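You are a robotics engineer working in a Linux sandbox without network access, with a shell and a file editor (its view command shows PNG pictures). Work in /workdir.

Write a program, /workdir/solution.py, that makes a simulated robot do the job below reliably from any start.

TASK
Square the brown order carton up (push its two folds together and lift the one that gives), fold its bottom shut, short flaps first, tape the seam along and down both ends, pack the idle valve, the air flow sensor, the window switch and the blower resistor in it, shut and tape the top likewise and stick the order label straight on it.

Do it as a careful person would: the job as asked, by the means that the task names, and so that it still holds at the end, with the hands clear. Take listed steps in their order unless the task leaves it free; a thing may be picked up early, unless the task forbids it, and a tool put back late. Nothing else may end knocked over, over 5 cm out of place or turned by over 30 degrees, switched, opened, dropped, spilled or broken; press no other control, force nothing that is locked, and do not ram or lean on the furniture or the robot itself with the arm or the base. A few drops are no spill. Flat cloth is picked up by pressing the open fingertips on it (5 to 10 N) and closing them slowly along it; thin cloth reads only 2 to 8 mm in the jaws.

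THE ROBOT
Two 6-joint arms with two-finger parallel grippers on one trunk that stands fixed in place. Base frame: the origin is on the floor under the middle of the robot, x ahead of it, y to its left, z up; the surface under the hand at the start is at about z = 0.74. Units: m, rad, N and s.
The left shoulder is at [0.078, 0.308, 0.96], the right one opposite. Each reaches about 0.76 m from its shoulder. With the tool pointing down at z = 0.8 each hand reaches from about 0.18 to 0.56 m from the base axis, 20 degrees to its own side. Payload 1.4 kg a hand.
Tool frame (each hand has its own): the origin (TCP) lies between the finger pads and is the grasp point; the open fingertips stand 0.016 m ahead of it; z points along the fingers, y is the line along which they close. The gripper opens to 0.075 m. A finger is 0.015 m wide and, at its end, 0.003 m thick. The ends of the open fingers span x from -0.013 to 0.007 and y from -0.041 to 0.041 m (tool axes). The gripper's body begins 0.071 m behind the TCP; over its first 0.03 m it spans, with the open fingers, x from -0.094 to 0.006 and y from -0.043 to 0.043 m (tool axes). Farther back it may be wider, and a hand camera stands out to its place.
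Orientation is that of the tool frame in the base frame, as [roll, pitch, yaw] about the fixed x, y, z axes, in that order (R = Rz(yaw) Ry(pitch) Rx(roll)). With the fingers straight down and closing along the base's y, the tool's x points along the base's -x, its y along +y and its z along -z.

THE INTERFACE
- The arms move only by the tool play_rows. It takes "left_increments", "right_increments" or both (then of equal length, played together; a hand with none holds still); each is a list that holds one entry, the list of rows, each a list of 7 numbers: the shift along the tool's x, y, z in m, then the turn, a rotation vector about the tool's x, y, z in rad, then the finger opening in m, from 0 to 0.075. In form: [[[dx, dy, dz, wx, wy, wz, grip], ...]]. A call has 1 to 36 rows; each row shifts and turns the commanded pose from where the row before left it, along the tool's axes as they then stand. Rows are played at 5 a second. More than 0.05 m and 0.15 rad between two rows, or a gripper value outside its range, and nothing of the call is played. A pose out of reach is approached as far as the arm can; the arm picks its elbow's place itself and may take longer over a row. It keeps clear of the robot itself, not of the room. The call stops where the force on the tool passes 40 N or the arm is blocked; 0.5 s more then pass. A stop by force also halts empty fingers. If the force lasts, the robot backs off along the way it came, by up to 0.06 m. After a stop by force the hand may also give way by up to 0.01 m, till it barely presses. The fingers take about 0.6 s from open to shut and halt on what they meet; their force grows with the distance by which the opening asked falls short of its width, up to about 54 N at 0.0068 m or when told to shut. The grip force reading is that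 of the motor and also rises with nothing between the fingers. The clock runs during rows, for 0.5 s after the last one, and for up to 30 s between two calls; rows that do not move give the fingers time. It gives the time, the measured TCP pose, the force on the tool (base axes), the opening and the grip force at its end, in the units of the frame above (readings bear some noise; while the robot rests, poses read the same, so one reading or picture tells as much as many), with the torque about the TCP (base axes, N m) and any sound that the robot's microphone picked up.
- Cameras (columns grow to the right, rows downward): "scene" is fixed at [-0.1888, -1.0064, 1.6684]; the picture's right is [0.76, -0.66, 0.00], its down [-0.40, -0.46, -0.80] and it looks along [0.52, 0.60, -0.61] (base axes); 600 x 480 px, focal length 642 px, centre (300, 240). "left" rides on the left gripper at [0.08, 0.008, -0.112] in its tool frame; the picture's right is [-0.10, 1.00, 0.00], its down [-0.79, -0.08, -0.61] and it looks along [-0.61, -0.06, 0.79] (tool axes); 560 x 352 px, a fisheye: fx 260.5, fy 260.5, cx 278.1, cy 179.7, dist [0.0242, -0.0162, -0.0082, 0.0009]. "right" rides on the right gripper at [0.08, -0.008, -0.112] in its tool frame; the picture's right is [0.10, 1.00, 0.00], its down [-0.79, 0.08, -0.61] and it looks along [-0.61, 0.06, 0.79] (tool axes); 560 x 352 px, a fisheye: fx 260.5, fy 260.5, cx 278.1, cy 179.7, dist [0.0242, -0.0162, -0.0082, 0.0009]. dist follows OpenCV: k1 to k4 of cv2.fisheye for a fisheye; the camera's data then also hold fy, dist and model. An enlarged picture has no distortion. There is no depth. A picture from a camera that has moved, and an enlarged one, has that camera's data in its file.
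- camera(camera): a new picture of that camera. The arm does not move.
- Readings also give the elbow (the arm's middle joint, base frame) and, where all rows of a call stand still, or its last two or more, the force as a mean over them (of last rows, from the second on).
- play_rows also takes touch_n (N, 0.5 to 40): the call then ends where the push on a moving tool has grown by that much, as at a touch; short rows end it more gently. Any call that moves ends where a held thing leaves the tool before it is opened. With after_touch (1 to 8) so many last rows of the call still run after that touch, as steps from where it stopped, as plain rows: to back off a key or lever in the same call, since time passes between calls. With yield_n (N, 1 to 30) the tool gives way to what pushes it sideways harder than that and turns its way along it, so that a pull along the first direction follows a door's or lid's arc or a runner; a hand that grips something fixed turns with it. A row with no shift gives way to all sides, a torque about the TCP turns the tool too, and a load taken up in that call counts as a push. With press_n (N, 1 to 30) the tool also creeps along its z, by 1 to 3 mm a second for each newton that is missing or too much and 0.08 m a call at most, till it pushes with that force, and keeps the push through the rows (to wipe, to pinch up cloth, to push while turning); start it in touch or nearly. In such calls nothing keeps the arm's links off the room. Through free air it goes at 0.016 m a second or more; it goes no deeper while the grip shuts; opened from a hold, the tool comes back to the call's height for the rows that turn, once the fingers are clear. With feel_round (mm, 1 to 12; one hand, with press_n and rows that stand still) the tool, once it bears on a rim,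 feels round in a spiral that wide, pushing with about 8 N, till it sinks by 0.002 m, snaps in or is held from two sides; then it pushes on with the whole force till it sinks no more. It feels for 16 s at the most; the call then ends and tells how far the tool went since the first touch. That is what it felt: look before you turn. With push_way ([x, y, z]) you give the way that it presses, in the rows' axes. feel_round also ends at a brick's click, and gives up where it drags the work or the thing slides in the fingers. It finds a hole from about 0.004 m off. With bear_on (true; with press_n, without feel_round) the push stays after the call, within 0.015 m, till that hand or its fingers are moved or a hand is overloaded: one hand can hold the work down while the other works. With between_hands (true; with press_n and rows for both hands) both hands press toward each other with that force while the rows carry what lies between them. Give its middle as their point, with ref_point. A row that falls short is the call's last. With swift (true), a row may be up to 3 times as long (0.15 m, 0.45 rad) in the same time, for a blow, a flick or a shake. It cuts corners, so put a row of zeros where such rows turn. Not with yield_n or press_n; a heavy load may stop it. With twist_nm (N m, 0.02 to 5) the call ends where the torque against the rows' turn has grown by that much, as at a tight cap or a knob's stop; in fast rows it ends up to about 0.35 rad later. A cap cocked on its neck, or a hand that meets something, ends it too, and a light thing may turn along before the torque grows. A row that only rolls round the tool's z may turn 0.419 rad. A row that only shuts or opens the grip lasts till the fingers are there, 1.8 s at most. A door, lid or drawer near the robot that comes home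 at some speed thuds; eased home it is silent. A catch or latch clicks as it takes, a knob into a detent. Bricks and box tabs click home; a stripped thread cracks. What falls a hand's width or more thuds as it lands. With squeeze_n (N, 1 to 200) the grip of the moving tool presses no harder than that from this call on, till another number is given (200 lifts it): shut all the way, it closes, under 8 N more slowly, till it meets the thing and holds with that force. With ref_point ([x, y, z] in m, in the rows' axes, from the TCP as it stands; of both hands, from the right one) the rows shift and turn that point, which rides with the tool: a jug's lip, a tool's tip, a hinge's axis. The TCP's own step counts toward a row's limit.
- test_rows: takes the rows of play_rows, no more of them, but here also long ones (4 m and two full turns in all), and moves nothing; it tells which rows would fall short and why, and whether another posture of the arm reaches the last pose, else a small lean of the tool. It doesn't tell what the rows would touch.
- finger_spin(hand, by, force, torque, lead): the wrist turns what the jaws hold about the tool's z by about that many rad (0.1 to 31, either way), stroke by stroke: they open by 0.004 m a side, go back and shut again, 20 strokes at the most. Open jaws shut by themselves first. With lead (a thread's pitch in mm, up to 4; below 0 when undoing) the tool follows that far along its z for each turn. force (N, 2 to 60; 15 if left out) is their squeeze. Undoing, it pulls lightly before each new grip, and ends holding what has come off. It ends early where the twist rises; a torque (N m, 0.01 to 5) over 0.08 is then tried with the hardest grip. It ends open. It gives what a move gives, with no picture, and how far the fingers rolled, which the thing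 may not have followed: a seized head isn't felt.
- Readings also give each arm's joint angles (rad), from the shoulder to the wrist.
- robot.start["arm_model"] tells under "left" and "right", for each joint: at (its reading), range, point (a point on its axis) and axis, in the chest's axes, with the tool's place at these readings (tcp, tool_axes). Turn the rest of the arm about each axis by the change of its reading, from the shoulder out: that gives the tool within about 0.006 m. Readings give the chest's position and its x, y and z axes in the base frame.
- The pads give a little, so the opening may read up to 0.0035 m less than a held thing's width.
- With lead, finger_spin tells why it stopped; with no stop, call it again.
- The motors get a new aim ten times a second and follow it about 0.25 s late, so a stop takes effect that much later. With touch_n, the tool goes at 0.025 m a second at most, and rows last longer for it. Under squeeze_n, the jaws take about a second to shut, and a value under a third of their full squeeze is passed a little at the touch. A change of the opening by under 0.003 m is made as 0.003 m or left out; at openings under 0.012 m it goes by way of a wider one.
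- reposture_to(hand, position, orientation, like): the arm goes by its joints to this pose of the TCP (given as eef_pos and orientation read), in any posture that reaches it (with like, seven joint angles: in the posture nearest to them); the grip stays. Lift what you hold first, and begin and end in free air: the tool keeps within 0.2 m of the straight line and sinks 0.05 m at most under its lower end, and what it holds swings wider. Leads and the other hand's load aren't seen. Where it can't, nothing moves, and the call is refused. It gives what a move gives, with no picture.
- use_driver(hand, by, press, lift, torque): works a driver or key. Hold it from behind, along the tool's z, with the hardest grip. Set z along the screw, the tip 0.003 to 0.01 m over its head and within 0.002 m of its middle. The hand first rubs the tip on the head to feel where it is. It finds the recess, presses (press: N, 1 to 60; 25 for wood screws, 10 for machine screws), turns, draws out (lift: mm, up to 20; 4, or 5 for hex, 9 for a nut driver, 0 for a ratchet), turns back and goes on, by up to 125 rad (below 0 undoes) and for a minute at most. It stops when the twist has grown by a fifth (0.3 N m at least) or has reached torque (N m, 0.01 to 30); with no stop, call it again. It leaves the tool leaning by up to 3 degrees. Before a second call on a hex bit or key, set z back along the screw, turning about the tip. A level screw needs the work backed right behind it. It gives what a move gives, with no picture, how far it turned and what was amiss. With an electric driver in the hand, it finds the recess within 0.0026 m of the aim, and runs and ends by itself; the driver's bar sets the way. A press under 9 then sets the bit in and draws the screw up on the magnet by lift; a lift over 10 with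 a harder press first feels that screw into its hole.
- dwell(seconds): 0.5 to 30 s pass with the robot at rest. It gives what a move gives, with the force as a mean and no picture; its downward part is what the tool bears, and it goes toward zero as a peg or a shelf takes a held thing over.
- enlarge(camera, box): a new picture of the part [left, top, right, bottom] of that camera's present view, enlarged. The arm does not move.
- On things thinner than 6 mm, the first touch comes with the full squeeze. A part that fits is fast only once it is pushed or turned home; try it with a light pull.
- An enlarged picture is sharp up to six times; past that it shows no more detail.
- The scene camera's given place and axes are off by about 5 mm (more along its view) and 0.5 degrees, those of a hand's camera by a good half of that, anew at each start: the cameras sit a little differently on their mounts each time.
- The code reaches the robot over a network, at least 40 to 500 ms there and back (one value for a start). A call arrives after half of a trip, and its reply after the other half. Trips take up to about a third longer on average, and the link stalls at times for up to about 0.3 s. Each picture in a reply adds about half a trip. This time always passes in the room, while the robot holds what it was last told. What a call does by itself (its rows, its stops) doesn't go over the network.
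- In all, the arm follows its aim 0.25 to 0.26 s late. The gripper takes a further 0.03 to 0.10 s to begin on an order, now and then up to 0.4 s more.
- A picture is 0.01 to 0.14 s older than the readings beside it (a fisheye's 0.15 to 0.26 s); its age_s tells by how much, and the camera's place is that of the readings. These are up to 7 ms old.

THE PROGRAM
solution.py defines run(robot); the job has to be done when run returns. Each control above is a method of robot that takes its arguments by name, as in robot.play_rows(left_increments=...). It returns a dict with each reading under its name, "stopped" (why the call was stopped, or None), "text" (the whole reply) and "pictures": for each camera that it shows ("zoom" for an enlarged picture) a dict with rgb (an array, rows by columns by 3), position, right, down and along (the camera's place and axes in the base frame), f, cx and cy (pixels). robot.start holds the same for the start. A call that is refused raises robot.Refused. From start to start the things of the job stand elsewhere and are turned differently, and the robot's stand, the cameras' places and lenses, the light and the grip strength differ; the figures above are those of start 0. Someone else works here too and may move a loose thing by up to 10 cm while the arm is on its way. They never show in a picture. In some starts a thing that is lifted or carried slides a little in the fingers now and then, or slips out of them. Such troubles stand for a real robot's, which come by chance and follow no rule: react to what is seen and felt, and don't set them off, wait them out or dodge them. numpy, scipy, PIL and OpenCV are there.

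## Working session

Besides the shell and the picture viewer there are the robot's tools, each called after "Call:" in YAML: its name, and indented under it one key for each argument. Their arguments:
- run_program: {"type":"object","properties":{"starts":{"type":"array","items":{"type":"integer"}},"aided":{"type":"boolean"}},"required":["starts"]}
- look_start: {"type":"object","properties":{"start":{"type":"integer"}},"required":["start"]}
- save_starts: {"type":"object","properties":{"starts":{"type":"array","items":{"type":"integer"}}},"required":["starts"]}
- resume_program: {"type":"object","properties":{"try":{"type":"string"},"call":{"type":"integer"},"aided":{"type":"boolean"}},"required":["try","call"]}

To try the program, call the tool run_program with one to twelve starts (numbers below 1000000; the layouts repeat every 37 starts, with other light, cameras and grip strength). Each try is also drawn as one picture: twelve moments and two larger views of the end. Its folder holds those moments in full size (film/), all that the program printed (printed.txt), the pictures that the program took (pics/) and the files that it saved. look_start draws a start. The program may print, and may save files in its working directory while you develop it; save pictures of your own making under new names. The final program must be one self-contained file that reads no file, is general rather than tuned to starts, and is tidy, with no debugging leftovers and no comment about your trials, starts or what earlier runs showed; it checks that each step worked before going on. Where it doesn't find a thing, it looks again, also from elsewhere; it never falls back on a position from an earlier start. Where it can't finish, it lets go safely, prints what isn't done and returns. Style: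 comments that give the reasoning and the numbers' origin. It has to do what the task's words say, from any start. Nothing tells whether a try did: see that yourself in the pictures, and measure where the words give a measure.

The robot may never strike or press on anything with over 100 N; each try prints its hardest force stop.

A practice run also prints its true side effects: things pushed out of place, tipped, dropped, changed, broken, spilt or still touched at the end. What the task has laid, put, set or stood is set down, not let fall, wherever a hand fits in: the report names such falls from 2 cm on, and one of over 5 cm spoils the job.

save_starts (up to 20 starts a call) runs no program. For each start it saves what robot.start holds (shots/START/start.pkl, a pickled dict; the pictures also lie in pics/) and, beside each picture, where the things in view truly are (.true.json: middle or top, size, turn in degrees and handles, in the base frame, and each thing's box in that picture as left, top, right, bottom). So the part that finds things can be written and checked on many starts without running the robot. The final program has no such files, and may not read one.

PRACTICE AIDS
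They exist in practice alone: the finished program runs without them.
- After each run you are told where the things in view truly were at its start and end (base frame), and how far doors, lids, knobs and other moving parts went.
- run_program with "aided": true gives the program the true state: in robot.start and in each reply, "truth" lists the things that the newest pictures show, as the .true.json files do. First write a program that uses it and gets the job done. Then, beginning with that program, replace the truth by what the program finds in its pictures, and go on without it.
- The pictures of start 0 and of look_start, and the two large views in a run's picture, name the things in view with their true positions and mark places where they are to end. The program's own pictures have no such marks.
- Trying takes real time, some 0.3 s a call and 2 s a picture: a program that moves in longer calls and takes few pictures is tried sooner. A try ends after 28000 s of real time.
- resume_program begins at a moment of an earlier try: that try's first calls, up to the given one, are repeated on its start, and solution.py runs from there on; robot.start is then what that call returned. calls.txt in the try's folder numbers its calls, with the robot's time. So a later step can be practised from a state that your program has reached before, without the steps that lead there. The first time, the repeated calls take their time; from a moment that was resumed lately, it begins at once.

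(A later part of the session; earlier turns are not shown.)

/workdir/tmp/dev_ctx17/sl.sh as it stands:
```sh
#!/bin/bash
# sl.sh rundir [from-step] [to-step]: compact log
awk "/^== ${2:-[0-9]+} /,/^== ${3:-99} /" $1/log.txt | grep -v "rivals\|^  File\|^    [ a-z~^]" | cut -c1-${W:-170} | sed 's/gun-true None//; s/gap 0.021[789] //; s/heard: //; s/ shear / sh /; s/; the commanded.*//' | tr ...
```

```bash
cd /workdir; cp -r dev tmp/dev_ctx18; cat dev/m_plan.py | sed -n 1,400p; cat tmp/dry_all.txt | cut -c1-200 | tail -45
```

```text
# ------------------------------------------------------------------ choosing poses and ways

def grid(*values):
    return np.stack(np.meshgrid(*values, indexing="ij"), -1).reshape(-1, len(values)).astype(float)


def over(excess, tolerance):
    """A cost that is 0 without excess and 1 at the tolerance."""
    return (np.maximum(excess, 0) / tolerance) ** 2


def attitudes(side, point, leans=range(-30, 81, 10), swings=range(-45, 46, 15), rolls=range(-105, 106, 15)):
    """Tool orientations near a point: leaning away from the shoulder, swung to the side and rolled (degrees)."""
    lean, swing, roll = grid(leans, swings, rolls).T
    q = np.stack([heading(point - FOOT[side]) + 0 * lean, 0 * lean, 0 * lean, 180 - lean, swing, roll], -1)
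    return forward(side, np.radians(q))[:, :3, :3]


def rise(R, normal):
    """By how many degrees the shut fingers rise from a face that their tips touch."""
    return np.degrees(np.arcsin((unit(RIDGE_WAY) @ np.swapaxes(R, -1, -2) @ normal).min(-1)))


def slippery(R, normal):
    """A cost: fingertips that meet a face with their straight edge foremost slide on it."""
    return over(-R[:, :, 0] @ normal - 0.1, 0.25)


def poking(point, R, normal):
    """Tool poses that put the foremost corner of the shut fingertips on a point of a face."""
    corners = RIDGE_START @ np.swapaxes(R, 1, 2)
    return pose(point - corners[np.arange(len(R)), (corners @ normal).argmin(1)], R)


def swept(side, way, *load):
    """The balls (x, y, z, radius) that an arm fills on its way."""
    centres, radii = body_balls(side, inverse(side, np.array(way))[0], 0.022, *load)
    return np.c_[centres.reshape(-1, 3), np.tile(radii, len(way))]


def other(side):
    return LEFT if side == RIGHT else RIGHT


class Planner(Arms):
    """Arms that know what stands round them."""

    def __init__(self, robot):
        super().__init__(robot)
        self.table = 0.74
        self.solids = {"trunk": TRUNK}

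    def boxes(self, *without):
        """All solids but these, given by name or as boxes."""
        return [box for name, boxes in self.solids.items() for box in boxes if name not in without and box not in without]

    def gaps(self, side, q, boxes, opening=None, alone=False, load=None):
        """The centre of each ball of the arm and how clear it is of the table, the boxes and the other arm."""
        arm, mate = self.arm[side], self.arm[other(side)]
        load = arm.load if load is None else load
        centres, radii = body_balls(side, q, arm.grip if opening is None else opening, load)
        free = centres[..., 2] - self.table
        for box in boxes:
            free = np.minimum(free, box.distance(centres))
        # The hand and its load may also meet their own upper arm, whose balls come last.
        riding = len(FINGER) * 2 + len(PALM) + len(load)
        own = length(centres[..., :riding, None, :] - centres[..., None, -4:, :]) - radii[-4:]
        free[..., :riding] = np.minimum(free[..., :riding], own.min(-1))
        if not alone:
            balls, sizes = body_balls(mate.side, mate.q, mate.grip, mate.load)
            free = np.minimum(free, (cdist(centres.reshape(-1, 3), balls) - sizes).min(-1).reshape(free.shape))
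        return centres, free - radii

    def strain(self, side, poses, boxes, touching=2, **how):
        """Joint angles, and a cost that passes 1 as a joint nears its limit or a ball, but the first few, a box."""
        q, room = inverse(side, poses)
        cost = over(0.2 - room, 0.12) + 100 * (room < 0)
        near = room > -0.1
        free = self.gaps(side, q[near], boxes, **how)[1][:, touching:]
        cost[near] += ((np.maximum(0.025 - free, 0) / 0.018) ** 3).max(-1)
        return q, cost

    def choose(self, side, steps, boxes=None, liking=None, **how):
        """One pose from each step's options, so that the whole way is easy, clear and smooth. Gives its worst cost too."""
        total = before = None
        trail = []
        for k, options in enumerate(steps):
            q, cost = self.strain(side, options, boxes[k] if boxes else self.boxes(), **how)
            cost = cost + (liking[k] if liking else 0)
            keep = np.argsort(cost)[:400]
            q, cost = q[keep], cost[keep]
            onward = np.zeros((len(q), 1)) if k == 0 else total + 3 * cdist(q, before, "sqeuclidean")
            trail.append((options[keep], cost, onward.argmin(1)))
            total, before = cost + onward.min(1), q
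        way, worst, index = [], 0, total.argmin()
        for options, cost, came_from in trail[::-1]:
            way, worst, index = [options[index]] + way, max(worst, cost[index]), came_from[index]
        return way, worst

    def easiest(self, side, options, moves, boxes, liking=0, **how):
        """The option that is best at its worst when it is carried through these moves, and that cost."""
        costs = np.zeros(len(options))
        for k, move in enumerate(moves):
            hopeful = np.argsort(costs + liking)[:600 if k else None]
            costs[np.setdiff1d(np.arange(len(costs)), hopeful)] = np.inf
            costs[hopeful] = np.maximum(costs[hopeful], self.strain(side, move @ options[hopeful], boxes, **how)[1])
        return options[(costs + liking).argmin()], (costs + liking).min()

    def beside(self, side, options, lift, boxes, opening, taken):
        """The easiest of these poses, reached from that high above, that keeps off the balls taken by the other arm."""
        q, cost = self.strain(side, options, boxes, touching=4, opening=opening, alone=True)
        cost += self.strain(side, pose(lift * Z) @ options, boxes, touching=4, opening=opening, alone=True)[1]
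        good = np.argsort(cost)[:2500]
        centres, radii = body_balls(side, q[good], opening)
        free = (cdist(centres.reshape(-1, 3), taken[:, :3]) - taken[:, 3]).min(1).reshape(len(good), -1) - radii
        cost = cost[good] + (np.maximum(0.04 - free.min(1), 0) / 0.025) ** 3 + (1 + options[good, 2, 2])
        note(self, side, [options[good[cost.argmin()]]], [cost.min(), 1000 + 1000 * free.min(1)[cost.argmin()]])
        return options[good[cost.argmin()]]

    def route(self, side, goal, opening):
        """A clear joint path: the shortest way through a cloud of postures, checked link by link."""
        arm, boxes = self.arm[side], self.boxes()
        ends = np.array([arm.q, goal])
        opening = max(opening, arm.grip)
        end_centres, end_free = self.gaps(side, ends, boxes, opening)

        def link(a, b, step):
            return np.linspace(a, b, 2 + int(np.abs((b - a) * SWEEP).max() / step))

        def clear(a, b, margin):
            # The ends may lie close to something, so the margin opens like a funnel from them.
            centres, free = self.gaps(side, link(a, b, 0.008), boxes, opening)
            funnel = (end_free[:, None] + 0.2 * length(centres - end_centres[:, None])).min(0)
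            return (free > np.minimum(margin, funnel - 0.004)).all()

        random = np.random.default_rng(0)
        tools = forward(side, ends)[random.integers(2, size=150)]
        away = random.uniform((-0.1, -0.1, 0), (0.06, 0.1, 0.25), (150, 3)) - 0.05 * tools[:, :3, 2]
        backed, room = inverse(side, pose(away * random.uniform(0.2, 1, (150, 1))) @ tools)
        loose = ends[0] + random.uniform(size=(150, 1)) * (goal - ends[0]) + random.normal(0, 0.35, (150, 6))
        raised = [q - (0, shoulder, 0, 0, 0, 0) for q in np.linspace(*ends, 5) for shoulder in (0.2, 0.4, 0.6, 0.8)]
        # A long way over something is found sooner among few postures.
        clouds = [np.vstack([backed[room > 0.03][:count], np.clip(more, LOW + 0.1, HIGH - 0.1)]) for count, more in ((150, loose), (12, raised))]
        for margin, cloud in product((0.03, 0.015, 0.005), clouds):
            nodes = np.array([*ends, *(q for q in cloud if clear(q, q, margin))]) if not clear(*ends, margin) else ends
            lengths = cdist(nodes * SWEEP, nodes * SWEEP) + 0.02
            for _ in range(300):
                before = dijkstra(lengths, indices=0, return_predecessors=True)[1]
                if before[1] < 0:
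                    break
                chain = [1]
                while chain[0]:
                    chain.insert(0, before[chain[0]])
                links = list(zip(chain, chain[1:]))
                blocked = [pair for pair in links if not clear(*nodes[list(pair)], margin)]
                if not blocked:
                    return [q for pair in links for q in [*link(*nodes[list(pair)], 0.03)[1:], nodes[pair[1]]]]
                for pair in blocked:
                    lengths[pair] = 0
        raise Missed("the %s arm finds no clear way" % side)

    def go(self, side, T, opening=None):
        """Through free air to a pose. The jaws shut only half way there, or they could catch again what they have let go."""
        arm = self.arm[side]
        opening = arm.grip if opening is None else opening
        goal, room = inverse(side, T)
        if room < -0.05:
            raise Missed("the %s arm cannot reach" % side)
        path = self.route(side, np.clip(goal, LOW, HIGH), opening)
        openings = np.where(np.arange(len(path) + 1) < len(path) / 2, max(opening, arm.grip), opening)
        self.play({side: path}, push={side: 0 * Z}, grip={side: openings})
        if apart(arm.tool, T)[0] > 0.05:
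            raise Missed("the %s arm is blocked on its way" % side)

    def go_both(self, poses):
        """With shut jaws. The arm whose goal is the clearer of the other arm goes first."""
        room = {side: self.gaps(side, inverse(side, T)[0], [], 0)[1][6:].min() for side, T in poses.items()}
        first = max(room, key=room.get)
        if room[first] < 0.02:
            self.make_room(first)
        for side in (first, other(first)):
            self.go(side, poses[side], 0)

    def park(self, side):
        """Drawn in and turned outward, high above the table."""
        T = forward(side, np.radians([-5 if side == LEFT else -35, -15, 85, 75, 0, 0]))
        if apart(T, self.arm[side].aim)[0] > 0.01:
            self.go(side, T)

    def make_room(self, side):
        self.park(other(side))

    def set_down(self, side, way, short=np.inf):
        """Down along these poses, open just enough unless the hand stays that far short, and back."""
        arm = self.arm[side]
        self.go(side, way[0])
        self.settle(side, within=0.003)
        self.line({side: way[1:]}, pace=0.008)
        trace(self, side, 'down %.4f' % arm.gap)
        if arm.tool[2, 3] > way[-1][2, 3] + short:
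            self.line({side: way[-2::-1]}, pace=0.014)
            raise Missed("something is in the way")
        arm.empty()
        self.stay([side])
        self.set_grip(side, min(max(arm.gap, 0.04) + 0.016, OPEN))
        self.line({side: way[-2::-1]}, pace=0.014)

    def let_go(self):
        """After a mishap: stop pushing, draw the hands up, put back what they still hold, and park them."""
        for side, arm in self.arm.items():
            if not (arm.holding and len(arm.load)):
                self.set_grip(side, min(arm.gap + 0.02, OPEN) if arm.gap > 0.001 else 0, push={side: 0 * Z})
                arm.empty()
            with suppress(Failed):
                for _ in range(4):            # till no finger can be hooked under a flap
                    self.line({side: pose(0.03 * Z - 0.02 * arm.aim[:3, 2]) @ arm.aim}, pace=0.008, push={side: 0 * Z})
                    if self.gaps(side, arm.q, self.solids.get("carton", []), alone=True)[1].min() > 0.03:
                        break
        for side in SIDES + SIDES:            # the first may have to wait for the second
            with suppress(Failed):
                if self.arm[side].holding:
                    self.set_down(side, [pose(z * Z) @ self.arm[side].taken_at for z in (0.05, 0)])
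                self.arm[side].empty()
                self.park(side)
0: DRAG2:6, workplR 2.3, workplR 3.6, workplR 3.6, workplR 3.1, workplR 3.1, squeezR 3.7, workplR 3.1, workplR 3.1, SHOVE13, SHOVE13, workplR 3.5, workplR 3.1, DRAG1:6, lay_reL 3.5, workplR 3.1, DRAG1
1: DRAG2:6, squeezR 3.5, SHOVE13, SHOVE13, SHOVE13, lay_reL 3.0, stowR 2.6, stowR 2.8, lay_reL 3.0, stowR 2.7, squeezR 3.3, MISSED(left arm cannot reach in worker>one>let_go) => ok (sim 1409 cpu 52)
2: squeezR 3.4, SHOVE13, workplR 2.3, workplR 2.1, stowR 2.7, lay_reL 2.4, stowR 2.9, lay_reL 3.1, stowR 2.4, squeezR 3.3 => ok (sim 1317 cpu 71)
3: workplR 3.3, workplR 3.3, workplR 2.8, workplR 2.8, squeezR 3.4, workplR 2.8, workplR 2.8, SHOVE13, SHOVE13, workplR 5.1, workplR 4.9, DRAG1:6, lay_reR 3.2, workplR 4.9, workplR 4.9, stowR 2.6, wor
4: lay_guR 3.6, DRAG2:6, workplR 5.6, lay_reR 4.3, workplR 2.3, workplR 2.3, squeezR 3.4, SHOVE13, SHOVE13, workplR 2.1, DRAG1:6, dragR 3.5, lay_reR 6.3, LOW(set_down r -0.10), stowR 2.7, pack_nR 2.1,
5: DRAG2:6, squeezR 3.4, DRAG1:14, SHOVE13, SHOVE13, workplR 3.6, workplR 3.2, pack_nR 2.2, stowR 2.6, workplR 3.2, lay_reR 3.0, workplR 3.2, workplR 3.2, lay_reR 2.5, stowR 2.9, lay_reR 3.5, stowR 2.
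6: squeezR 3.5, SHOVE13, SHOVE13, workplR 2.2, stowR 2.6, stowR 2.3, lay_reL 3.0, stowR 2.4, squeezR 3.3 => ok (sim 1371 cpu 80)
7: DRAG1:14, lay_guR 4.9, DRAG2:6, open_cR 3.5, open_cL 3.5, workplR 3.2, workplR 8.3, lay_reR 2.2, workplR 5.9, DRAG1:6, lay_reL 3.6, workplR 3.3, workplR 3.3, workplR 2.8, workplR 2.8, squeezR 4.2, 
8: lay_guR 2.1, DRAG2:6, squeezR 3.7, SHOVE13, lay_reL 3.1, stowR 3.6, lay_reR 2.9, stowR 2.6, lay_reL 2.9, stowR 3.8, squeezR 3.4 => ok (sim 1341 cpu 66)
9: DRAG2:6, carry_L 2.1, squeezR 3.7, LOW(face r -0.02), SHOVE13, pack_nR 2.5, stowR 3.7, lay_reL 3.1, lay_reL 3.2, stowR 2.5, lay_reL 2.4, stowR 3.5, squeezR 3.5 => ok (sim 1324 cpu 67)
10: lay_guR 7.0, DRAG2:6, squeezR 3.7, SHOVE13, SHOVE13, stowR 2.7, lay_reL 2.5, stowR 2.8, lay_reL 3.1, stowR 2.8, squeezR 3.3 => ok (sim 1325 cpu 54)
11: DRAG2:6, workplR 2.4, workplR 2.4, workplR 2.4, squeezR 3.4, SHOVE13, SHOVE13, SHOVE13, workplR 2.6, workplR 2.3, workplR 2.3, workplR 2.3, stowR 2.4, workplR 2.3, workplR 2.3, stowR 2.2, workplR 
12: DRAG2:6, squeezR 4.0, SHOVE13, lay_reL 3.2, stowR 3.5, lay_reL 3.5, stowR 3.5, lay_reL 6.1, stowR 2.5, squeezR 3.9 => ok (sim 1352 cpu 75)
13: DRAG2:6, squeezR 3.5, SHOVE13, lay_reL 2.1, stowR 2.6, lay_reL 2.3, stowR 2.7, lay_reL 3.0, stowR 2.4, squeezR 3.3, MISSED(left arm cannot reach in worker>one>let_go) => ok (sim 1340 cpu 65)
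14: DRAG2:6, workplR 2.3, workplR 2.3, squeezR 3.4, besideL 27.9, SHOVE13, SHOVE13, workplR 3.1, workplR 2.9, workplR 2.4, stowR 2.5, workplR 2.4, stowR 2.8, workplR 2.4, lay_reL 3.0, workplR 2.4, sto
15: DRAG2:6, squeezR 3.7, SHOVE13, lay_reL 3.1, lay_reL 2.1, stowR 2.7, lay_reL 3.2, stowR 2.4, lay_reL 3.9, stowR 3.4, squeezR 3.3 => ok (sim 1382 cpu 64)
16: lay_guR 3.6, DRAG2:6, workplR 3.7, lay_reR 3.0, carry_R 10.1, workplR 2.1, carry_R 2.1, squeezR 3.5, SHOVE13, SHOVE13, SHOVE13, workplR 2.5, workplR 2.2, stowR 3.0, workplR 2.2, stowR 2.4, stowR 3
17: DRAG2:6, squeezR 3.9, SHOVE13, lay_reR 3.1, lay_reL 2.1, stowR 3.6, lay_reL 3.3, stowR 2.5, lay_reL 2.6, stowR 3.5, squeezR 3.5 => ok (sim 1321 cpu 70)
18: squeezR 3.5, SHOVE13, SHOVE13, workplR 2.1, DRAG1:6, lay_reL 5.6, lay_reL 2.1, stowR 2.6, lay_reR 2.5, stowR 2.9, lay_reL 5.2, stowR 2.8, squeezR 3.3 => ok (sim 1368 cpu 103)
19: DRAG2:6, squeezR 3.6, SHOVE13, SHOVE13, pack_nR 2.5, stowR 4.4, lay_reL 2.3, stowR 2.7, lay_reL 3.1, stowR 2.4, squeezR 3.3, MISSED(left arm cannot reach in worker>one>let_go) => ok (sim 1322 cpu 
20: squeezR 3.7, SHOVE13, SHOVE13, lay_reR 3.1, stowR 2.5, lay_reL 2.7, stowR 2.8, lay_reL 4.9, stowR 2.4, squeezR 3.3 => ok (sim 1280 cpu 68)
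21: carry_L 3.0, squeezR 3.4, SHOVE13, SHOVE13, workplR 2.2, workplR 2.1, lay_reL 3.0, workplR 2.1, workplR 2.1, pack_nR 2.4, stowR 4.4, workplR 2.1, stowR 2.4, workplR 2.1, lay_reL 2.2, stowR 2.9, sq
22: squeezR 3.5, SHOVE13, SHOVE13, stowR 3.0, lay_reL 3.1, stowR 2.4, lay_reL 2.3, stowR 3.1, squeezR 3.4 => ok (sim 1237 cpu 76)
23: DRAG2:6, DRAG2:6, squeezR 3.7, SHOVE13, pack_nR 2.5, stowR 3.7, lay_reL 3.1, lay_reL 3.0, stowR 2.5, lay_reL 2.4, stowR 3.5, squeezR 3.5 => ok (sim 1347 cpu 73)
24: squeezR 3.9, SHOVE13, SHOVE13, pack_nR 2.5, stowR 2.1, lay_reL 2.3, stowR 3.2, lay_reL 3.1, stowR 2.6, lay_reL 6.0, stowR 3.8, squeezR 3.4 => ok (sim 1269 cpu 61)
25: DRAG2:6, workplR 4.1, lay_reR 5.3, squeezR 3.9, SHOVE13, SHOVE13, SHOVE13, DRAG1:6, lay_reL 5.4, stowR 3.2, lay_reL 4.0, pack_nR 2.8, stowR 3.4, lay_reR 3.7, stowR 2.6, squeezR 3.4 => ok (sim 1362
26: DRAG2:6, squeezR 3.7, SHOVE13, stowR 3.5, lay_reL 3.0, stowR 2.5, lay_reL 2.4, stowR 3.5, squeezR 3.5, LOW(face r -0.00), besideL 3.1 => ok (sim 1269 cpu 73)
27: squeezR 4.3, SHOVE13, SHOVE13, DRAG1:6, lay_reL 8.2, LOW(set_down l -0.10), lay_reL 2.1, stowR 3.6, lay_reL 3.1, stowR 2.5, lay_reL 2.7, stowR 3.5, squeezR 3.5 => ok (sim 1296 cpu 89)
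28: squeezR 3.6, SHOVE13, SHOVE13, lay_reL 3.0, stowR 2.9, lay_reL 3.2, stowR 2.5, lay_reL 3.0, stowR 3.7, squeezR 3.3 => ok (sim 1357 cpu 76)
29: DRAG2:6, workplR 2.9, workplR 4.0, workplR 4.0, workplR 3.7, workplR 3.7, squeezR 3.8, workplR 3.7, workplR 3.7, SHOVE13, SHOVE13, workplR 3.8, workplR 3.6, DRAG1:6, lay_reR 7.1, workplR 3.9, work
30: lay_guR 3.4, DRAG2:6, squeezR 4.5, SHOVE13, lay_reL 3.2, stowR 3.9, lay_reL 3.2, stowR 3.0, lay_reL 3.2, stowR 2.4, squeezR 4.1 => ok (sim 1327 cpu 67)
31: DRAG2:6, squeezR 3.7, SHOVE13, SHOVE13, stowR 2.6, LOW(set_down r -0.03), lay_reL 2.9, stowR 2.5, lay_reL 3.1, stowR 3.7, squeezR 3.3 => ok (sim 1323 cpu 80)
32: DRAG2:6, workplR 2.6, workplR 3.4, workplR 3.4, workplR 3.0, workplR 3.0, squeezR 3.4, workplR 3.0, workplR 3.0, SHOVE13, workplR 3.0, SHOVE13, workplR 4.9, workplR 4.6, pack_nR 2.3, stowR 2.9, wo
33: open_cR 5.6, open_cL 5.6, squeezR 3.5, SHOVE13, SHOVE13, workplR 2.3, lay_reL 3.0, stowR 2.7, lay_reL 2.1, stowR 2.3, lay_reR 3.7, stowR 2.4, squeezR 3.3 => ok (sim 1278 cpu 84)
34: workplR 5.0, lay_reR 4.0, squeezR 3.7, SHOVE13, lay_reL 3.1, pack_nR 2.3, stowR 4.4, lay_reL 3.2, stowR 2.6, lay_reL 2.6, stowR 3.8, squeezR 3.4 => ok (sim 1265 cpu 71)
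35: DRAG2:6, squeezR 3.5, SHOVE13, SHOVE13, lay_reL 3.1, lay_reL 2.2, stowR 2.6, lay_reL 2.6, stowR 2.9, lay_reR 3.2, stowR 2.4, squeezR 3.3 => ok (sim 1417 cpu 95)
36: DRAG2:6, squeezR 3.4, SHOVE13, SHOVE13, stowR 2.6, stowR 2.9, lay_reL 3.1, stowR 2.4, squeezR 3.3, SHOVE13 => ok (sim 1374 cpu 79)
```

```bash
cd /workdir; cat dev/m_pack.py; wc -l dev/m_*.py
```

```text
# ------------------------------------------------------------------ packing
# With its camera the hand is nearly as long as the carton. Only the right one reaches all of the
# bottom, and only with some grips. So a part that it cannot take that way is first laid ready for it.

def tilted(yaw, roll, pitch):
    return Rotation.from_euler("ZXY", np.c_[yaw, roll, pitch], degrees=True).as_matrix()


PART_GRIPS = held_at(0.01 * Z, tilted(*grid((0, 180), (0, -10, 10), range(120, 241, 10)).T))
PART_BALLS = np.array([[x, 0, PART[2] / 2, PART[1] / 2] for x in (-0.02, 0.02)])
PART_TOP, PART_GYRATION = (PART[2] - 0.005) * Z, length(PART[:2]) / 12 ** 0.5
BOTTOM = 2 * CARD - WALL - CARD / 2           # its inside, in the carton's frame
# Two rows of two: where along the carton they go, and how far they are slid there. The second row
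# shoves the first up to the near end, which leaves the far flap room to be creased right down.
ROWS, LANES = [(-0.063, 0), (0.012, 0.026)], np.array([-0.034, -0.024, 0.034, 0.044])


class Packing(Taping):

    last_lane = laid_ready = 0

    def shaft(self):
        """The carton with thick walls, which cannot slip between the hand's balls."""
        return [Box(self.carton.crease(edge), (-0.06, -0.14, -WALL), (CARD / 2, 0.14, FLAP)) for edge in INWARD] + self.boxes("carton")

    def plan_stowing(self, lanes):
        """For each grip the best tool pose in the next row, and its cost. The part may come down a little tilted."""
        along, slide = ROWS[self.packed // 2]
        x, y, yaw, roll, pitch = grid([along], lanes, (-12, 0, 12), (-9, 0, 9), range(-10, 11, 5)).T
        height = BOTTOM + 0.003 + np.radians(np.abs(np.c_[pitch, roll])) @ PART[:2] / 2
        poses = self.carton.frame @ pose(np.c_[x, y, height], tilted(yaw, roll, pitch)) @ PART_GRIPS[:, None]
        liking = (yaw / 20) ** 2 + (roll / 20) ** 2 + (pitch / 20) ** 2 + 30 * (0.044 - np.abs(y))
        costs = np.max([[self.strain(RIGHT, pose(back * self.carton.frame[:3, 0]) @ options, self.shaft(), opening=0.055, alone=True)[1]
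                         for options in poses] for back in {0, slide}], 0) + liking
        return poses[np.arange(len(poses)), costs.argmin(1)], costs.min(1)

    def part_costs(self, side, places, grips, but):
        """How hard each grip is on a part in each place, with one part out of the way."""
        poses, boxes = (places[:, None] @ grips).reshape(-1, 4, 4), self.boxes(self.solids["parts"][but])
        costs = [self.strain(side, pose(z * Z) @ poses, boxes, touching=0, opening=0.07, alone=True)[1] for z in (0, 0.055)]
        return np.maximum(*costs).reshape(len(places), -1)

    def take_part(self, side, k, grip):
        """It is looked at once more from just above."""
        arm, part = self.arm[side], self.parts[k]
        self.make_room(side)
        self.go(side, pose(0.055 * Z) @ part @ grip, 0.07)
        self.settle(side, within=0.003)
        self.expect_parts(self.parts[:k] + self.parts[k + 1:])
        view = self.look(side)
        view.hide_boxes(self.boxes("trunk"), margin=0)
        found, match = self.fit_part([view], part, 3)
        seen_parts(self, [view], [(found, match), (part, 0)])
        if match < 0.2 or np.greater(apart(found, part), (0.016, 0.35)).any():
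            raise Missed("a part has been moved")
        self.line({side: [pose(0.04 * Z) @ found @ grip, found @ grip]}, pace=0.012)
        self.grasp(side, (0.008, 0.066), 30)
        arm.load = np.c_[at(inv(grip), PART_BALLS[:, :3]), PART_BALLS[:, 3]]
        self.line({side: pose(0.05 * Z) @ found @ grip}, pace=0.012)
        print('gap', arm.gap)

    def stow(self, T):
        """Straight up from the pose in the carton. Higher up the hand has to lean away from its shoulder."""
        down = pose(ROWS[self.packed // 2][1] * self.carton.frame[:3, 0]) @ T
        tip = at(down, TIP)
        outward = unit((tip - FOOT[RIGHT]) * (1, 1, 0))
        options = np.array([held_at(tip + share * (self.carton.middle - tip) * (1, 1, 0), rot(cross(outward, Z), lean) @ T[:3, :3])
                            for share in (0, 0.2, 0.4, 0.6) for lean in range(0, 41, 4)])
        steps = [pose(z * Z) @ options for z in (0.205, 0.16, 0.12, 0.08, 0.04)] + [down[None], T[None]]
        way, cost = self.choose(RIGHT, steps, [self.shaft()] * len(steps), opening=0.055, alone=True)
        note(self, RIGHT, way, [cost])
        self.set_down(RIGHT, way, 0.03)

    def pick_costs(self):
        """By side, part and grip."""
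        return np.array([[self.part_costs(side, part[None], PART_GRIPS, k)[0] for k, part in enumerate(self.parts)] for side in SIDES])

    def free_part(self, k):
        """Make a part easier to take: move the carton out of the arm's way, drag the part nearer, or push it round.
        For far out the hand has to lean, and then the jaws only get round a part that points towards it."""
        part, box, shape = self.parts[k], self.solids["parts"][k], hull(self.carton.height)

        def reaching(place):
            return min(self.plan_drag(side, at(part, [PART_TOP]), self.boxes("carton", box) + [shape.placed(place)])[1] for side in SIDES)

        def taking(places):
            return np.min([self.part_costs(side, places, PART_GRIPS[::2], k).min(1) for side in SIDES], 0)

        aside = self.better_place(self.carton.frame, self.places([heading(self.carton.frame[:3, 0])])[0][::3], reaching, 3)
        if aside is not None:
            return self.move_towards(aside)
        moved = self.draw_in(part, [box], PART_TOP + 0.006 * unit(part[:3, 3] * (1, 1, 0)) @ part[:3, :3], 6, taking)
        if moved is part:
            places = part @ all_standing((-0.02, 0, 0.02), (-0.02, 0, 0.02), range(-80, 81, 20), 0)
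            moved = self.shove(part, box, PART_GYRATION, places[(taking(places) + 10 * remoteness(places, part)).argmin()], [box])
        self.expect_parts(self.parts[:k] + [moved] + self.parts[k + 1:])
        if not self.look_for_parts(len(self.parts), self.parts + [part]):
            raise Missed("a part is not in sight")

    def lay_ready(self, k, wanted, site, bearable=np.inf):
        """Move a part to where it is clear of the carton's site, and the right hand can take it with one of the wanted grips.
        bearable: the cost of having to move it once more."""
        for attempt in range(8):
            part, picks = self.parts[k], self.pick_costs()[:, k]
            if picks.min() < 5 + attempt:
                break
            self.free_part(k)
            k = length(np.array(self.parts)[:, :3, 3] - part[:3, 3]).argmin()
        else:
            raise Failed("a part is out of reach")
        places = all_standing(np.arange(0.2, 0.6, 0.03), np.arange(-0.5, 0.4, 0.03), range(0, 360, 20), self.table)
        others = self.boxes(self.solids["parts"][k]) + [hull(self.carton.height).placed(self.carton.frame)]
        places = places[np.min([box.distance(places[:, :3, 3]) for box in others] + [within(self.outline, places[:, :3, 3]) + 0.01], 0) > 0.055]
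        second, plans = np.argsort(wanted)[:4], []
        later = np.minimum((self.part_costs(RIGHT, places, PART_GRIPS[second], k) + wanted[second]).min(1), bearable) + remoteness(places, part)
        later += sum(over(0.1 - box.distance(places[:, :3, 3]), 0.035) for box in [hull(self.carton.height).placed(site), *self.solids["gun"]])
        for side, taking in zip(SIDES, picks):
            first = np.argsort(taking)[:10]
            costs = self.part_costs(side, places, PART_GRIPS[first], k) + taking[first] + later[:, None]
            best, grip = np.unravel_index(costs.argmin(), costs.shape)
            plans.append((costs.min(), side, places[best], PART_GRIPS[first[grip]]))
        cost, side, place, grip = min(plans, key=lambda plan: plan[0])
        note(self, side, [place @ grip], [cost - wanted.min()])
        self.take_part(side, k, grip)
        self.set_down(side, [pose(z * Z) @ place @ grip for z in (0.05, 0.001)])
        self.expect_parts(self.parts + [place])

    def pack_next(self):
        """Stow a part, or lay one ready. One that is hard to take comes first, while the carton can still be carried."""
        self.to_workplace(self.working_costs)
        poses, wanted = self.plan_stowing(LANES[(LANES * self.last_lane < 0) | (self.packed % 2 == 0)])
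        picks = self.pick_costs()
        costs = picks[SIDES.index(RIGHT)] + wanted
        k, grip = np.unravel_index(costs.argmin(), costs.shape)
        ease = picks.min((0, 2))
        if max(ease.max() - 5, costs.min() - wanted.min() - 2.5) > self.laid_ready:
            self.laid_ready += 1
            return self.lay_ready(ease.argmax() if ease.max() > 5 else ease.argmin(), wanted, self.carton.frame)
        note(self, RIGHT, [poses[grip]], [costs.min() - wanted.min()])
        self.take_part(RIGHT, k, PART_GRIPS[grip])
        self.stow(poses[grip])
        self.packed, self.laid_ready, self.last_lane = self.packed + 1, 0, at(inv(self.carton.frame) @ poses[grip], TIP)[1]
        self.find_carton(); TRACE and (cam(self, RIGHT), parts_true(self))

    def handle_part(self, action, *arguments):
        """After a mishap the parts are looked for anew."""
        known = list(self.parts)
        try:
            action(*arguments)
        except Missed as trouble:
            print('MISSED', trouble)
            lost = [pose(arm.tip) for arm in self.arm.values() if arm.held and not arm.holding]
            inside = hull(WALL, 0.3).placed(self.carton.frame).distance(self.arm[RIGHT].tip) < 0.03
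            self.let_go()
            self.find_carton()
            if not self.look_for_parts(4 - self.packed, known + lost):
                if not (self.taped and inside) or len(self.parts) < 3 - self.packed:
                    raise Failed("a part is not in sight")
                self.packed += 1              # it has fallen into the carton

    def stand_up(self):
        """Parts that lie where the carton has to stand are first moved aside."""
        self.solids["parts"] = []
        site, ideal = self.workplace()
        self.expect_parts(self.parts)
        for _ in range(4):
            if self.workplace()[1] < ideal + 2:
                break
            k = hull(self.carton.height).placed(site).distance(np.array(self.parts)[:, :3, 3]).argmin()
            self.handle_part(self.lay_ready, k, 1 + PART_GRIPS[:, 2, 2], site, 2)
        self.to_workplace(self.working_costs)

    def pack(self):
        for _ in range(30):
            if self.packed == 4:
                return
            self.handle_part(self.pack_next)
        raise Failed("not all parts can be packed")
   195 dev/m_arm.py
    72 dev/m_body.py
   170 dev/m_carry.py
    63 dev/m_carton.py
   201 dev/m_erect.py
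   119 dev/m_eyes.py
   229 dev/m_find.py
   138 dev/m_fold.py
    37 dev/m_job.py
   180 dev/m_kin.py
   160 dev/m_label.py
   179 dev/m_pack.py
   225 dev/m_plan.py
   134 dev/m_shove.py
   332 dev/m_tape.py
    45 dev/m_things.py
   139 dev/m_view.py
  2618 total
```

```bash
cd /workdir; cat dev/m_arm.py dev/m_job.py; for r in 128 131; do echo == $r; dev/sl.sh runs/105_start$r 7 8 | cut -c1-2500; tail -15 runs/105_start$r/log.txt | cut -c1-200; done
```

```text
# ------------------------------------------------------------------ moving the soft arms
# Each joint is a spring with dry friction. Both figures come from the lag of the
# joint readings behind the command, set against the force and torque readings.

STIFFNESS = np.array([76, 76, 76, 9.6, 9.4, 10])
# Beyond the motors, unseen by the readings, a joint has some play and sags for each metre of the
# hand's lever. These two come from matching the hand cameras' pictures over many postures.
PLAY = np.radians([0.16, 0.03, 0, 0, 0.09, 0.09])
SAG, HAND_BALANCE = np.radians([0, 1.0, 1.2, 3.2, 6.0, 0]), np.array([-0.04, 0, -0.13])


def friction_lag(q):
    return np.radians([0.38, max(0.3, 1.0 + 0.9 * np.sin(q[1])), 1.05, 0.9, 0.8, 0.67])


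class Arm:
    """Where one arm is meant to be, and the command that gets it there."""

    def __init__(self, side, readings):
        self.side, self.readings = side, readings
        self.offset = np.zeros(6)             # how far each joint truly lies from its reading
        self.mount = pose()                   # and the camera from its given place
        self.sliding = np.zeros(6)            # the way each joint last went, -1 to 1
        self.grip = float(np.clip(self.gap, 0, OPEN))
        self.slacken()
        self.empty()

    def slacken(self):
        self.q, self.sent, self.push = self.joints, self.reading, np.zeros(3)
        self.trim = np.zeros(6)               # what the spring model leaves unexplained

    def empty(self):
        self.held, self.taken_at = 0.0, None  # the width of what it holds, and the pose in which it took that
        self.load = np.zeros((0, 4))          # balls (x, y, z, radius) round it
        self.weight, self.weight_at, self.push_at = 0.0, TIP, TIP

    @property
    def reading(self):
        turn = Rotation.from_euler("xyz", self.readings[self.side + "_orientation"])
        return pose(self.readings[self.side + "_eef_pos"], turn.as_matrix())

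    def unread(self, q):
        return self.offset - PLAY * self.sliding - SAG * lever(self.side, q, HAND_BALANCE)[:, 2]

    @property
    def joints(self):
        q = inverse(self.side, self.reading)[0]
        return q + self.unread(q)

    @property
    def tool(self):
        return forward(self.side, self.joints)

    @property
    def tip(self):
        return at(self.tool, TIP)

    @property
    def aim(self):
        return forward(self.side, self.q)

    @property
    def lag(self):
        """From where the fingertips are meant to be to where they are."""
        return self.tip - at(self.aim, TIP)

    @property
    def gap(self):
        return self.readings[self.side + "_finger_gap"]

    @property
    def holding(self):
        return 0 < self.held < 3 * self.gap

    def command(self, q, push):
        """The pose to send so that friction, load and push leave the joints at q."""
        self.sliding = np.clip(self.sliding + (q - self.q) / np.radians(0.25), -1, 1)
        self.q, self.push = q, push
        torque = lever(self.side, q, self.push_at) @ push + lever(self.side, q, self.weight_at) @ (self.weight * Z)
        ahead = q - self.unread(q) + friction_lag(q) * self.sliding + self.trim + torque / STIFFNESS
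        return forward(self.side, np.clip(ahead, LOW + [0, 0, 0.3, 0.005, 0.005, 0.005], HIGH - 0.005))

    def row_to(self, T, opening):
        step, self.sent = inv(self.sent) @ T, T
        return [float(value) for value in (*step[:3, 3], *turn_of(step[:3, :3]), opening)]


class Arms:
    """Plays joint paths and straight lines on one arm or both."""

    def __init__(self, robot):
        self.robot = robot
        self.readings = dict(robot.start)
        self.arm = {side: Arm(side, self.readings) for side in SIDES}
        self.moving, self.heard = False, ""

    def call(self, control, **arguments):
        reply = getattr(self.robot, control)(**arguments)
        self.readings.update(reply)
        self.moving = control == "play_rows"
        self.heard += "".join(line for line in reply["text"].splitlines() if line.startswith("heard"))
        return reply

    def command_afresh(self, arm):
        """Rows count from the robot's command, which it replaces by the measured pose when a call is stopped or
        ends out of reach. This gives the command outright; if that is refused, it has been replaced."""
        turn = Rotation.from_matrix(arm.sent[:3, :3]).as_euler("xyz")
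        with suppress(self.robot.Refused):
            if not self.call("reposture_to", hand=arm.side, position=arm.sent[:3, 3].tolist(), orientation=turn.tolist(),
                             like=list(self.readings[arm.side + "_joint angles"]))["stopped"]:
                return
        arm.sent = arm.reading

    def play(self, paths, push=None, grip=None, **options):
        """paths: joint angles by side, one per row. push: the force to exert at the end. grip: the opening, or several from start to end."""
        count, steps = max(map(len, paths.values())), []
        arms = [self.arm[side] for side in paths]
        for arm, path in zip(arms, paths.values()):
            openings = np.ravel((grip or {}).get(arm.side, arm.grip))
            openings = np.interp(range(1, count + 1), np.linspace(0, count, len(openings)), openings)
            forces = np.linspace(arm.push, (push or {}).get(arm.side, arm.push), count + 1)[1:]
            steps.append([(arm.command(path[min(k, len(path) - 1)], forces[k]), openings[k]) for k in range(count)])
            arm.grip = float(openings[-1])
        steps = list(zip(*steps))
        while steps:
            rows = []
            while steps and len(rows) < 36:
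                # A row may span 0.05 m and 0.15 rad at most.
                pieces = int(1 + np.max([np.divide(apart(arm.sent, T), (0.048, 0.145)) for arm, (T, _) in zip(arms, steps[0])]))
                rows.append([arm.row_to(between(arm.sent, T, 1 / pieces), opening) for arm, (T, opening) in zip(arms, steps[0])])
                if pieces == 1:
                    del steps[0]
            reply = self.call("play_rows", **{side + "_increments": [list(own)] for side, own in zip(paths, zip(*rows))}, **options)
            if reply["stopped"]:
                for arm in self.arm.values():
                    arm.slacken()
                    self.command_afresh(arm)
                raise Missed(reply["stopped"])
            if "out of reach" in reply["text"]:
                for arm in arms:
                    self.command_afresh(arm)
        if any(arm.held and not arm.holding for arm in arms):
            raise Missed("a thing has slipped out of the jaws")

    def line(self, ways, pace=0.025, rest=0, **options):
        """Straight lines through the poses given by side, at pace metres a row."""
        ways = {side: way if isinstance(way, list) else [way] for side, way in ways.items()}
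        paths = {side: [] for side in ways}
        now = {side: self.arm[side].aim for side in ways}
        for k in range(max(map(len, ways.values()))):
            goal = {side: way[min(k, len(way) - 1)] for side, way in ways.items()}
            count = int(1 + np.max([np.divide(apart(now[side], goal[side]), (pace, 4 * pace)) for side in ways]))
            for side in ways:
                for i in range(1, count + 1):
                    q, room = inverse(side, between(now[side], goal[side], i / count))
                    if room < -0.1:
                        raise Missed("the %s arm cannot reach" % side)
                    paths[side].append(np.clip(q, LOW, HIGH))
            now = goal
        self.play({side: path + path[-1:] * rest for side, path in paths.items()}, **options)

    def stay(self, sides, rows=2, **options):
        self.play({side: [self.arm[side].q] * rows for side in sides}, **options)

    def set_grip(self, side, opening, rows=4, **options):
        self.stay([side], rows, grip={side: opening}, **options)

    def grasp(self, side, widths, squeeze):
        """Shut the jaws on a thing whose width lies between these two."""
        arm = self.arm[side]
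        self.set_grip(side, 0, 7, squeeze_n=squeeze)
        if not widths[0] < arm.gap < widths[1]:
            self.set_grip(side, OPEN)
            raise Missed("the jaws have not got the thing")
        arm.held, arm.taken_at = arm.gap, arm.aim

    def settle(self, *sides, within=0.0015):
        """In free air: trim the command until the joints read what they should."""
        for _ in range(3):
            off = [side for side in sides if np.linalg.norm(
                at(self.arm[side].tool, self.arm[side].push_at) - at(self.arm[side].aim, self.arm[side].push_at)) > within]
            if not off:
                return
            for side in off:
                arm = self.arm[side]
                short = arm.q - arm.joints
                wrong = np.abs(short) > np.radians(0.12)
                onward = wrong & (short * arm.sliding > 0.8 * np.abs(short))
                arm.trim = np.clip(arm.trim + short * np.where(onward, 1.0, 0.5 * wrong), -0.06, 0.06)
                arm.sliding = np.where(wrong, np.sign(short), arm.sliding)
            self.stay(off)

    def wait(self, seconds):
        self.call("dwell", seconds=seconds)

# ------------------------------------------------------------------ the job

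class Job(Labelling):

    def steps(self):
        return [("finding the things", self.find_all), ("making room", self.clear_gun), ("squaring the carton up", self.square_up),
                ("standing it up", self.stand_up), ("folding the bottom", self.fold_flaps), ("taping the bottom", self.tape_seam), ("turning it over", self.turn_upright),
                ("packing the parts", self.pack), ("folding the top", self.fold_flaps), ("taping the top", self.tape_seam),
                ("putting the tape gun back", self.return_gun), ("laying the label on", self.stick_label),
                ("pressing the label down", self.smooth_label)]

    def persist(self, step):
        """After a mishap: let go, look at the carton, and go on with the step from how things then stand."""
        for _ in range(6):
            try:
                return step()
            except Missed as trouble:
                print('MISSED', trouble)
                self.let_go()
                if self.gun is not None and "gun" not in self.solids:
                    self.look_for_gun()
                if self.carton:
                    self.find_carton()
        step()


def run(robot):
    job = Job(robot)
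    steps = job.steps()
    try:
        while steps:
            job.persist(steps[0][1])
            del steps[0]
    except Exception as trouble:              # whatever has gone wrong, the hands still have to let go
        print("Stopped: %s. Not done: %s." % (trouble, ", ".join(name for name, _ in steps)))
    job.let_go()
== 128
== 7 packing the parts [339] t=714| work cost 5.2|workplace right[0.13] [(65, 52, -20)]|carry_towards right[0.01 1000 1000 ] [(2, -10, 76), (6, -8, 54)]| r pinch 0.0029 err [-1 -2 2] [-2 -1 2]| r over 0.0029 err [-2 -2 1] [-7 -2 -3]| seen [354] t=750 match 0.976 [0.5 -0.126 0.79 ] yaw -41.1 sh 0.0 moved [0 -1] | true lw=89 [-11 -2 -3] -1.3| work cost 0.0|lay_ready left[3.22] [(0, 0, -98)]| parts [361] 0.240 0.213 y-20 m-0.65 | 0.239 0.210 y-18 m0.00|MISSED a part has been moved| seen [372] t=782 match 0.981 [0.503 -0.127 0.79 ] yaw -41.1 sh 0.0 moved [3 -2] | true lw=89 [-7 -4 -3] -1.4| parts [375] 0.334 0.282 y52 m0.95 | 0.206 0.256 y-15 m0.95 | 0.590 0.181 y-9 m0.52 | 0.291 0.082 y33 m0.46| work cost 0.0|lay_ready left[3.05] [(0, 0, 95)]| parts [378] 0.292 0.082 y33 m0.60 | 0.291 0.082 y33 m0.00|gap 0.0502| >> [382] stopped in row 1 (left hand): the held thing left the tool|MISSED stopped in row 1 (left hand): the held thing left the tool|MISSED a thing has slipped out of the jaws|Traceback (most recent call last):|<run_path>.Missed: stopped in row 1 (left hand): the held thing left the tool||During handling of the above exception, another exception occurred:||Traceback (most recent call last):|<run_path>.Missed: a thing has slipped out of the jaws||During handling of the above exception, another exception occurred:||Traceback (most recent call last):|<run_path>.Missed: a thing has slipped out of the jaws||
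    self.let_go()
    ~~~~~~~~~~~^^
  File "solution.py", line 663, in let_go
    self.set_grip(side, min(arm.gap + 0.02, OPEN) if arm.gap > 0.001 else 0, push={side: 0 * Z})
    ~~~~~~~~~~~~~^^^^^^^^^^^^^^^^^^^^^^^^^^^^^^^^^^^^^^^^^^^^^^^^^^^^^^^^^^^^^^^^^^^^^^^^^^^^^^^
  File "solution.py", line 348, in set_grip
    self.stay([side], rows, grip={side: opening}, **options)
    ~~~~~~~~~^^^^^^^^^^^^^^^^^^^^^^^^^^^^^^^^^^^^^^^^^^^^^^^
  File "solution.py", line 345, in stay
    self.play({side: [self.arm[side].q] * rows for side in sides}, **options)
    ~~~~~~~~~^^^^^^^^^^^^^^^^^^^^^^^^^^^^^^^^^^^^^^^^^^^^^^^^^^^^^^^^^^^^^^^^
  File "solution.py", line 325, in play
    raise Missed("a thing has slipped out of the jaws")
<run_path>.Missed: a thing has slipped out of the jaws

== 131
== 7 packing the parts [323] t=715| work cost 6.2|workplace right[0.87] [(64, 53, -21)]|carry_towards right[0 1000 1000] [(0, 0, 65), (0, 0, 52)]| r pinch 0.0030 err [-1 -0 -3] [-1 -1 1]| r over 0.0030 err [-2 -1 -1] [-5 -2 -3]| seen [338] t=751 match 0.973 [0.478 -0.204 0.781] yaw -49.6 sh 0.0 moved [-2 -4] | true lw=88 [-11 4 -3] 0.5| work cost 0.6|lay_ready right[3.1] [(0, 0, -88)]| parts [342] 0.394 0.045 y-80 m0.92 | 0.395 0.041 y-81 m0.00|gap 0.0416| r down 0.0416 err [1 2 1] [0 -1 2]| work cost 0.6|pack_next right[1.82] [(7, 39, -109)]| parts [357] 0.385 0.038 y-38 m0.75 | 0.380 0.040 y-40 m0.00|gap 0.0346|stow right[1.31] [(15, 40, -109), (11, 40, -109), (7, 39, -109), (7, 39, -109), (7, 39, -109), (7, 39, -109), (7, 39, -109)]| r down 0.0346 err [1 2 -1] [0 -1 1]| seen [369] t=825 match 0.972 [0.48 -0.206 0.781] yaw -51.7 sh 0.0 moved [2 -2] | true lw=88 [-8 2 -3] -1.6| true i [-135 201 -82] y-1 t0 | a [-201 367 -87] y-74 t0 | w [-279 173 -84] y37 t0 | b [-50 48 -77] y-9 t0| work cost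 0.8|pack_next right[1] [(-16, 27, -105)]| parts [374] 0.437 0.123 y-13 m0.88 | 0.432 0.124 y-14 m0.00|gap 0.0394|stow right[2.45] [(3, 29, -107), (-6, 28, -108), (-10, 27, -109), (-16, 27, -105), (-16, 27, -105), (-16, 27, -105), (-16, 27, -105)]| r down 0.0394 err [0 1 -2] [0 -0 1]| seen [386] t=866 match 0.977 [0.476 -0.204 0.781] yaw -51.1 sh 0.0 moved [-3 2] | true lw=88 [-12 4 -3] -1.0| true i [-130 204 -82] y-1 t0 | a [-194 370 -87] y-74 t0 | w [-35 -22 -77] y-5 t0 | b [-46 50 -77] y-9 t0| work cost 0.7|lay_ready left[2.53] [(17, -10, 30)]| parts [393] 0.554 0.024 y-46 m0.60 | 0.550 0.028 y-47 m0.00|gap 0.0418| l down 0.0418 err [-1 -1 0] [0 -1 -0]| work cost 0.7|pack_next right[1.07] [(4, -14, -108)]| parts [407] 0.405 0.109 y-57 m0.88 | 0.410 0.100 y-60 m0.00|gap 0.0418|stow right[2.73] [(12, -17, -107), (8, -15, -107), (4, -14, -107), (4, -14, -107), (4, -14, -107), (5, -14, -111), (4, -14, -108)]| >> [411] stopped in row 9 (right hand): the held thing left the tool|MISSED stopped in row 9 (right hand): the held thing left the tool|MISSED a thing has slipped out of the jaws|Traceback (most recent call last):|<run_path>.Missed: stopped in row 9 (right hand): the held thing left the tool||During handling of the above exception, another exception occurred:||Traceback (most recent call last):|<run_path>.Missed: a thing has slipped out of the jaws||During handling of the above exception, another exception occurred:||Traceback (most recent call last):|<run_path>.M
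    self.let_go()
    ~~~~~~~~~~~^^
  File "solution.py", line 663, in let_go
    self.set_grip(side, min(arm.gap + 0.02, OPEN) if arm.gap > 0.001 else 0, push={side: 0 * Z})
    ~~~~~~~~~~~~~^^^^^^^^^^^^^^^^^^^^^^^^^^^^^^^^^^^^^^^^^^^^^^^^^^^^^^^^^^^^^^^^^^^^^^^^^^^^^^^
  File "solution.py", line 348, in set_grip
    self.stay([side], rows, grip={side: opening}, **options)
    ~~~~~~~~~^^^^^^^^^^^^^^^^^^^^^^^^^^^^^^^^^^^^^^^^^^^^^^^
  File "solution.py", line 345, in stay
    self.play({side: [self.arm[side].q] * rows for side in sides}, **options)
    ~~~~~~~~~^^^^^^^^^^^^^^^^^^^^^^^^^^^^^^^^^^^^^^^^^^^^^^^^^^^^^^^^^^^^^^^^
  File "solution.py", line 325, in play
    raise Missed("a thing has slipped out of the jaws")
<run_path>.Missed: a thing has slipped out of the jaws
```

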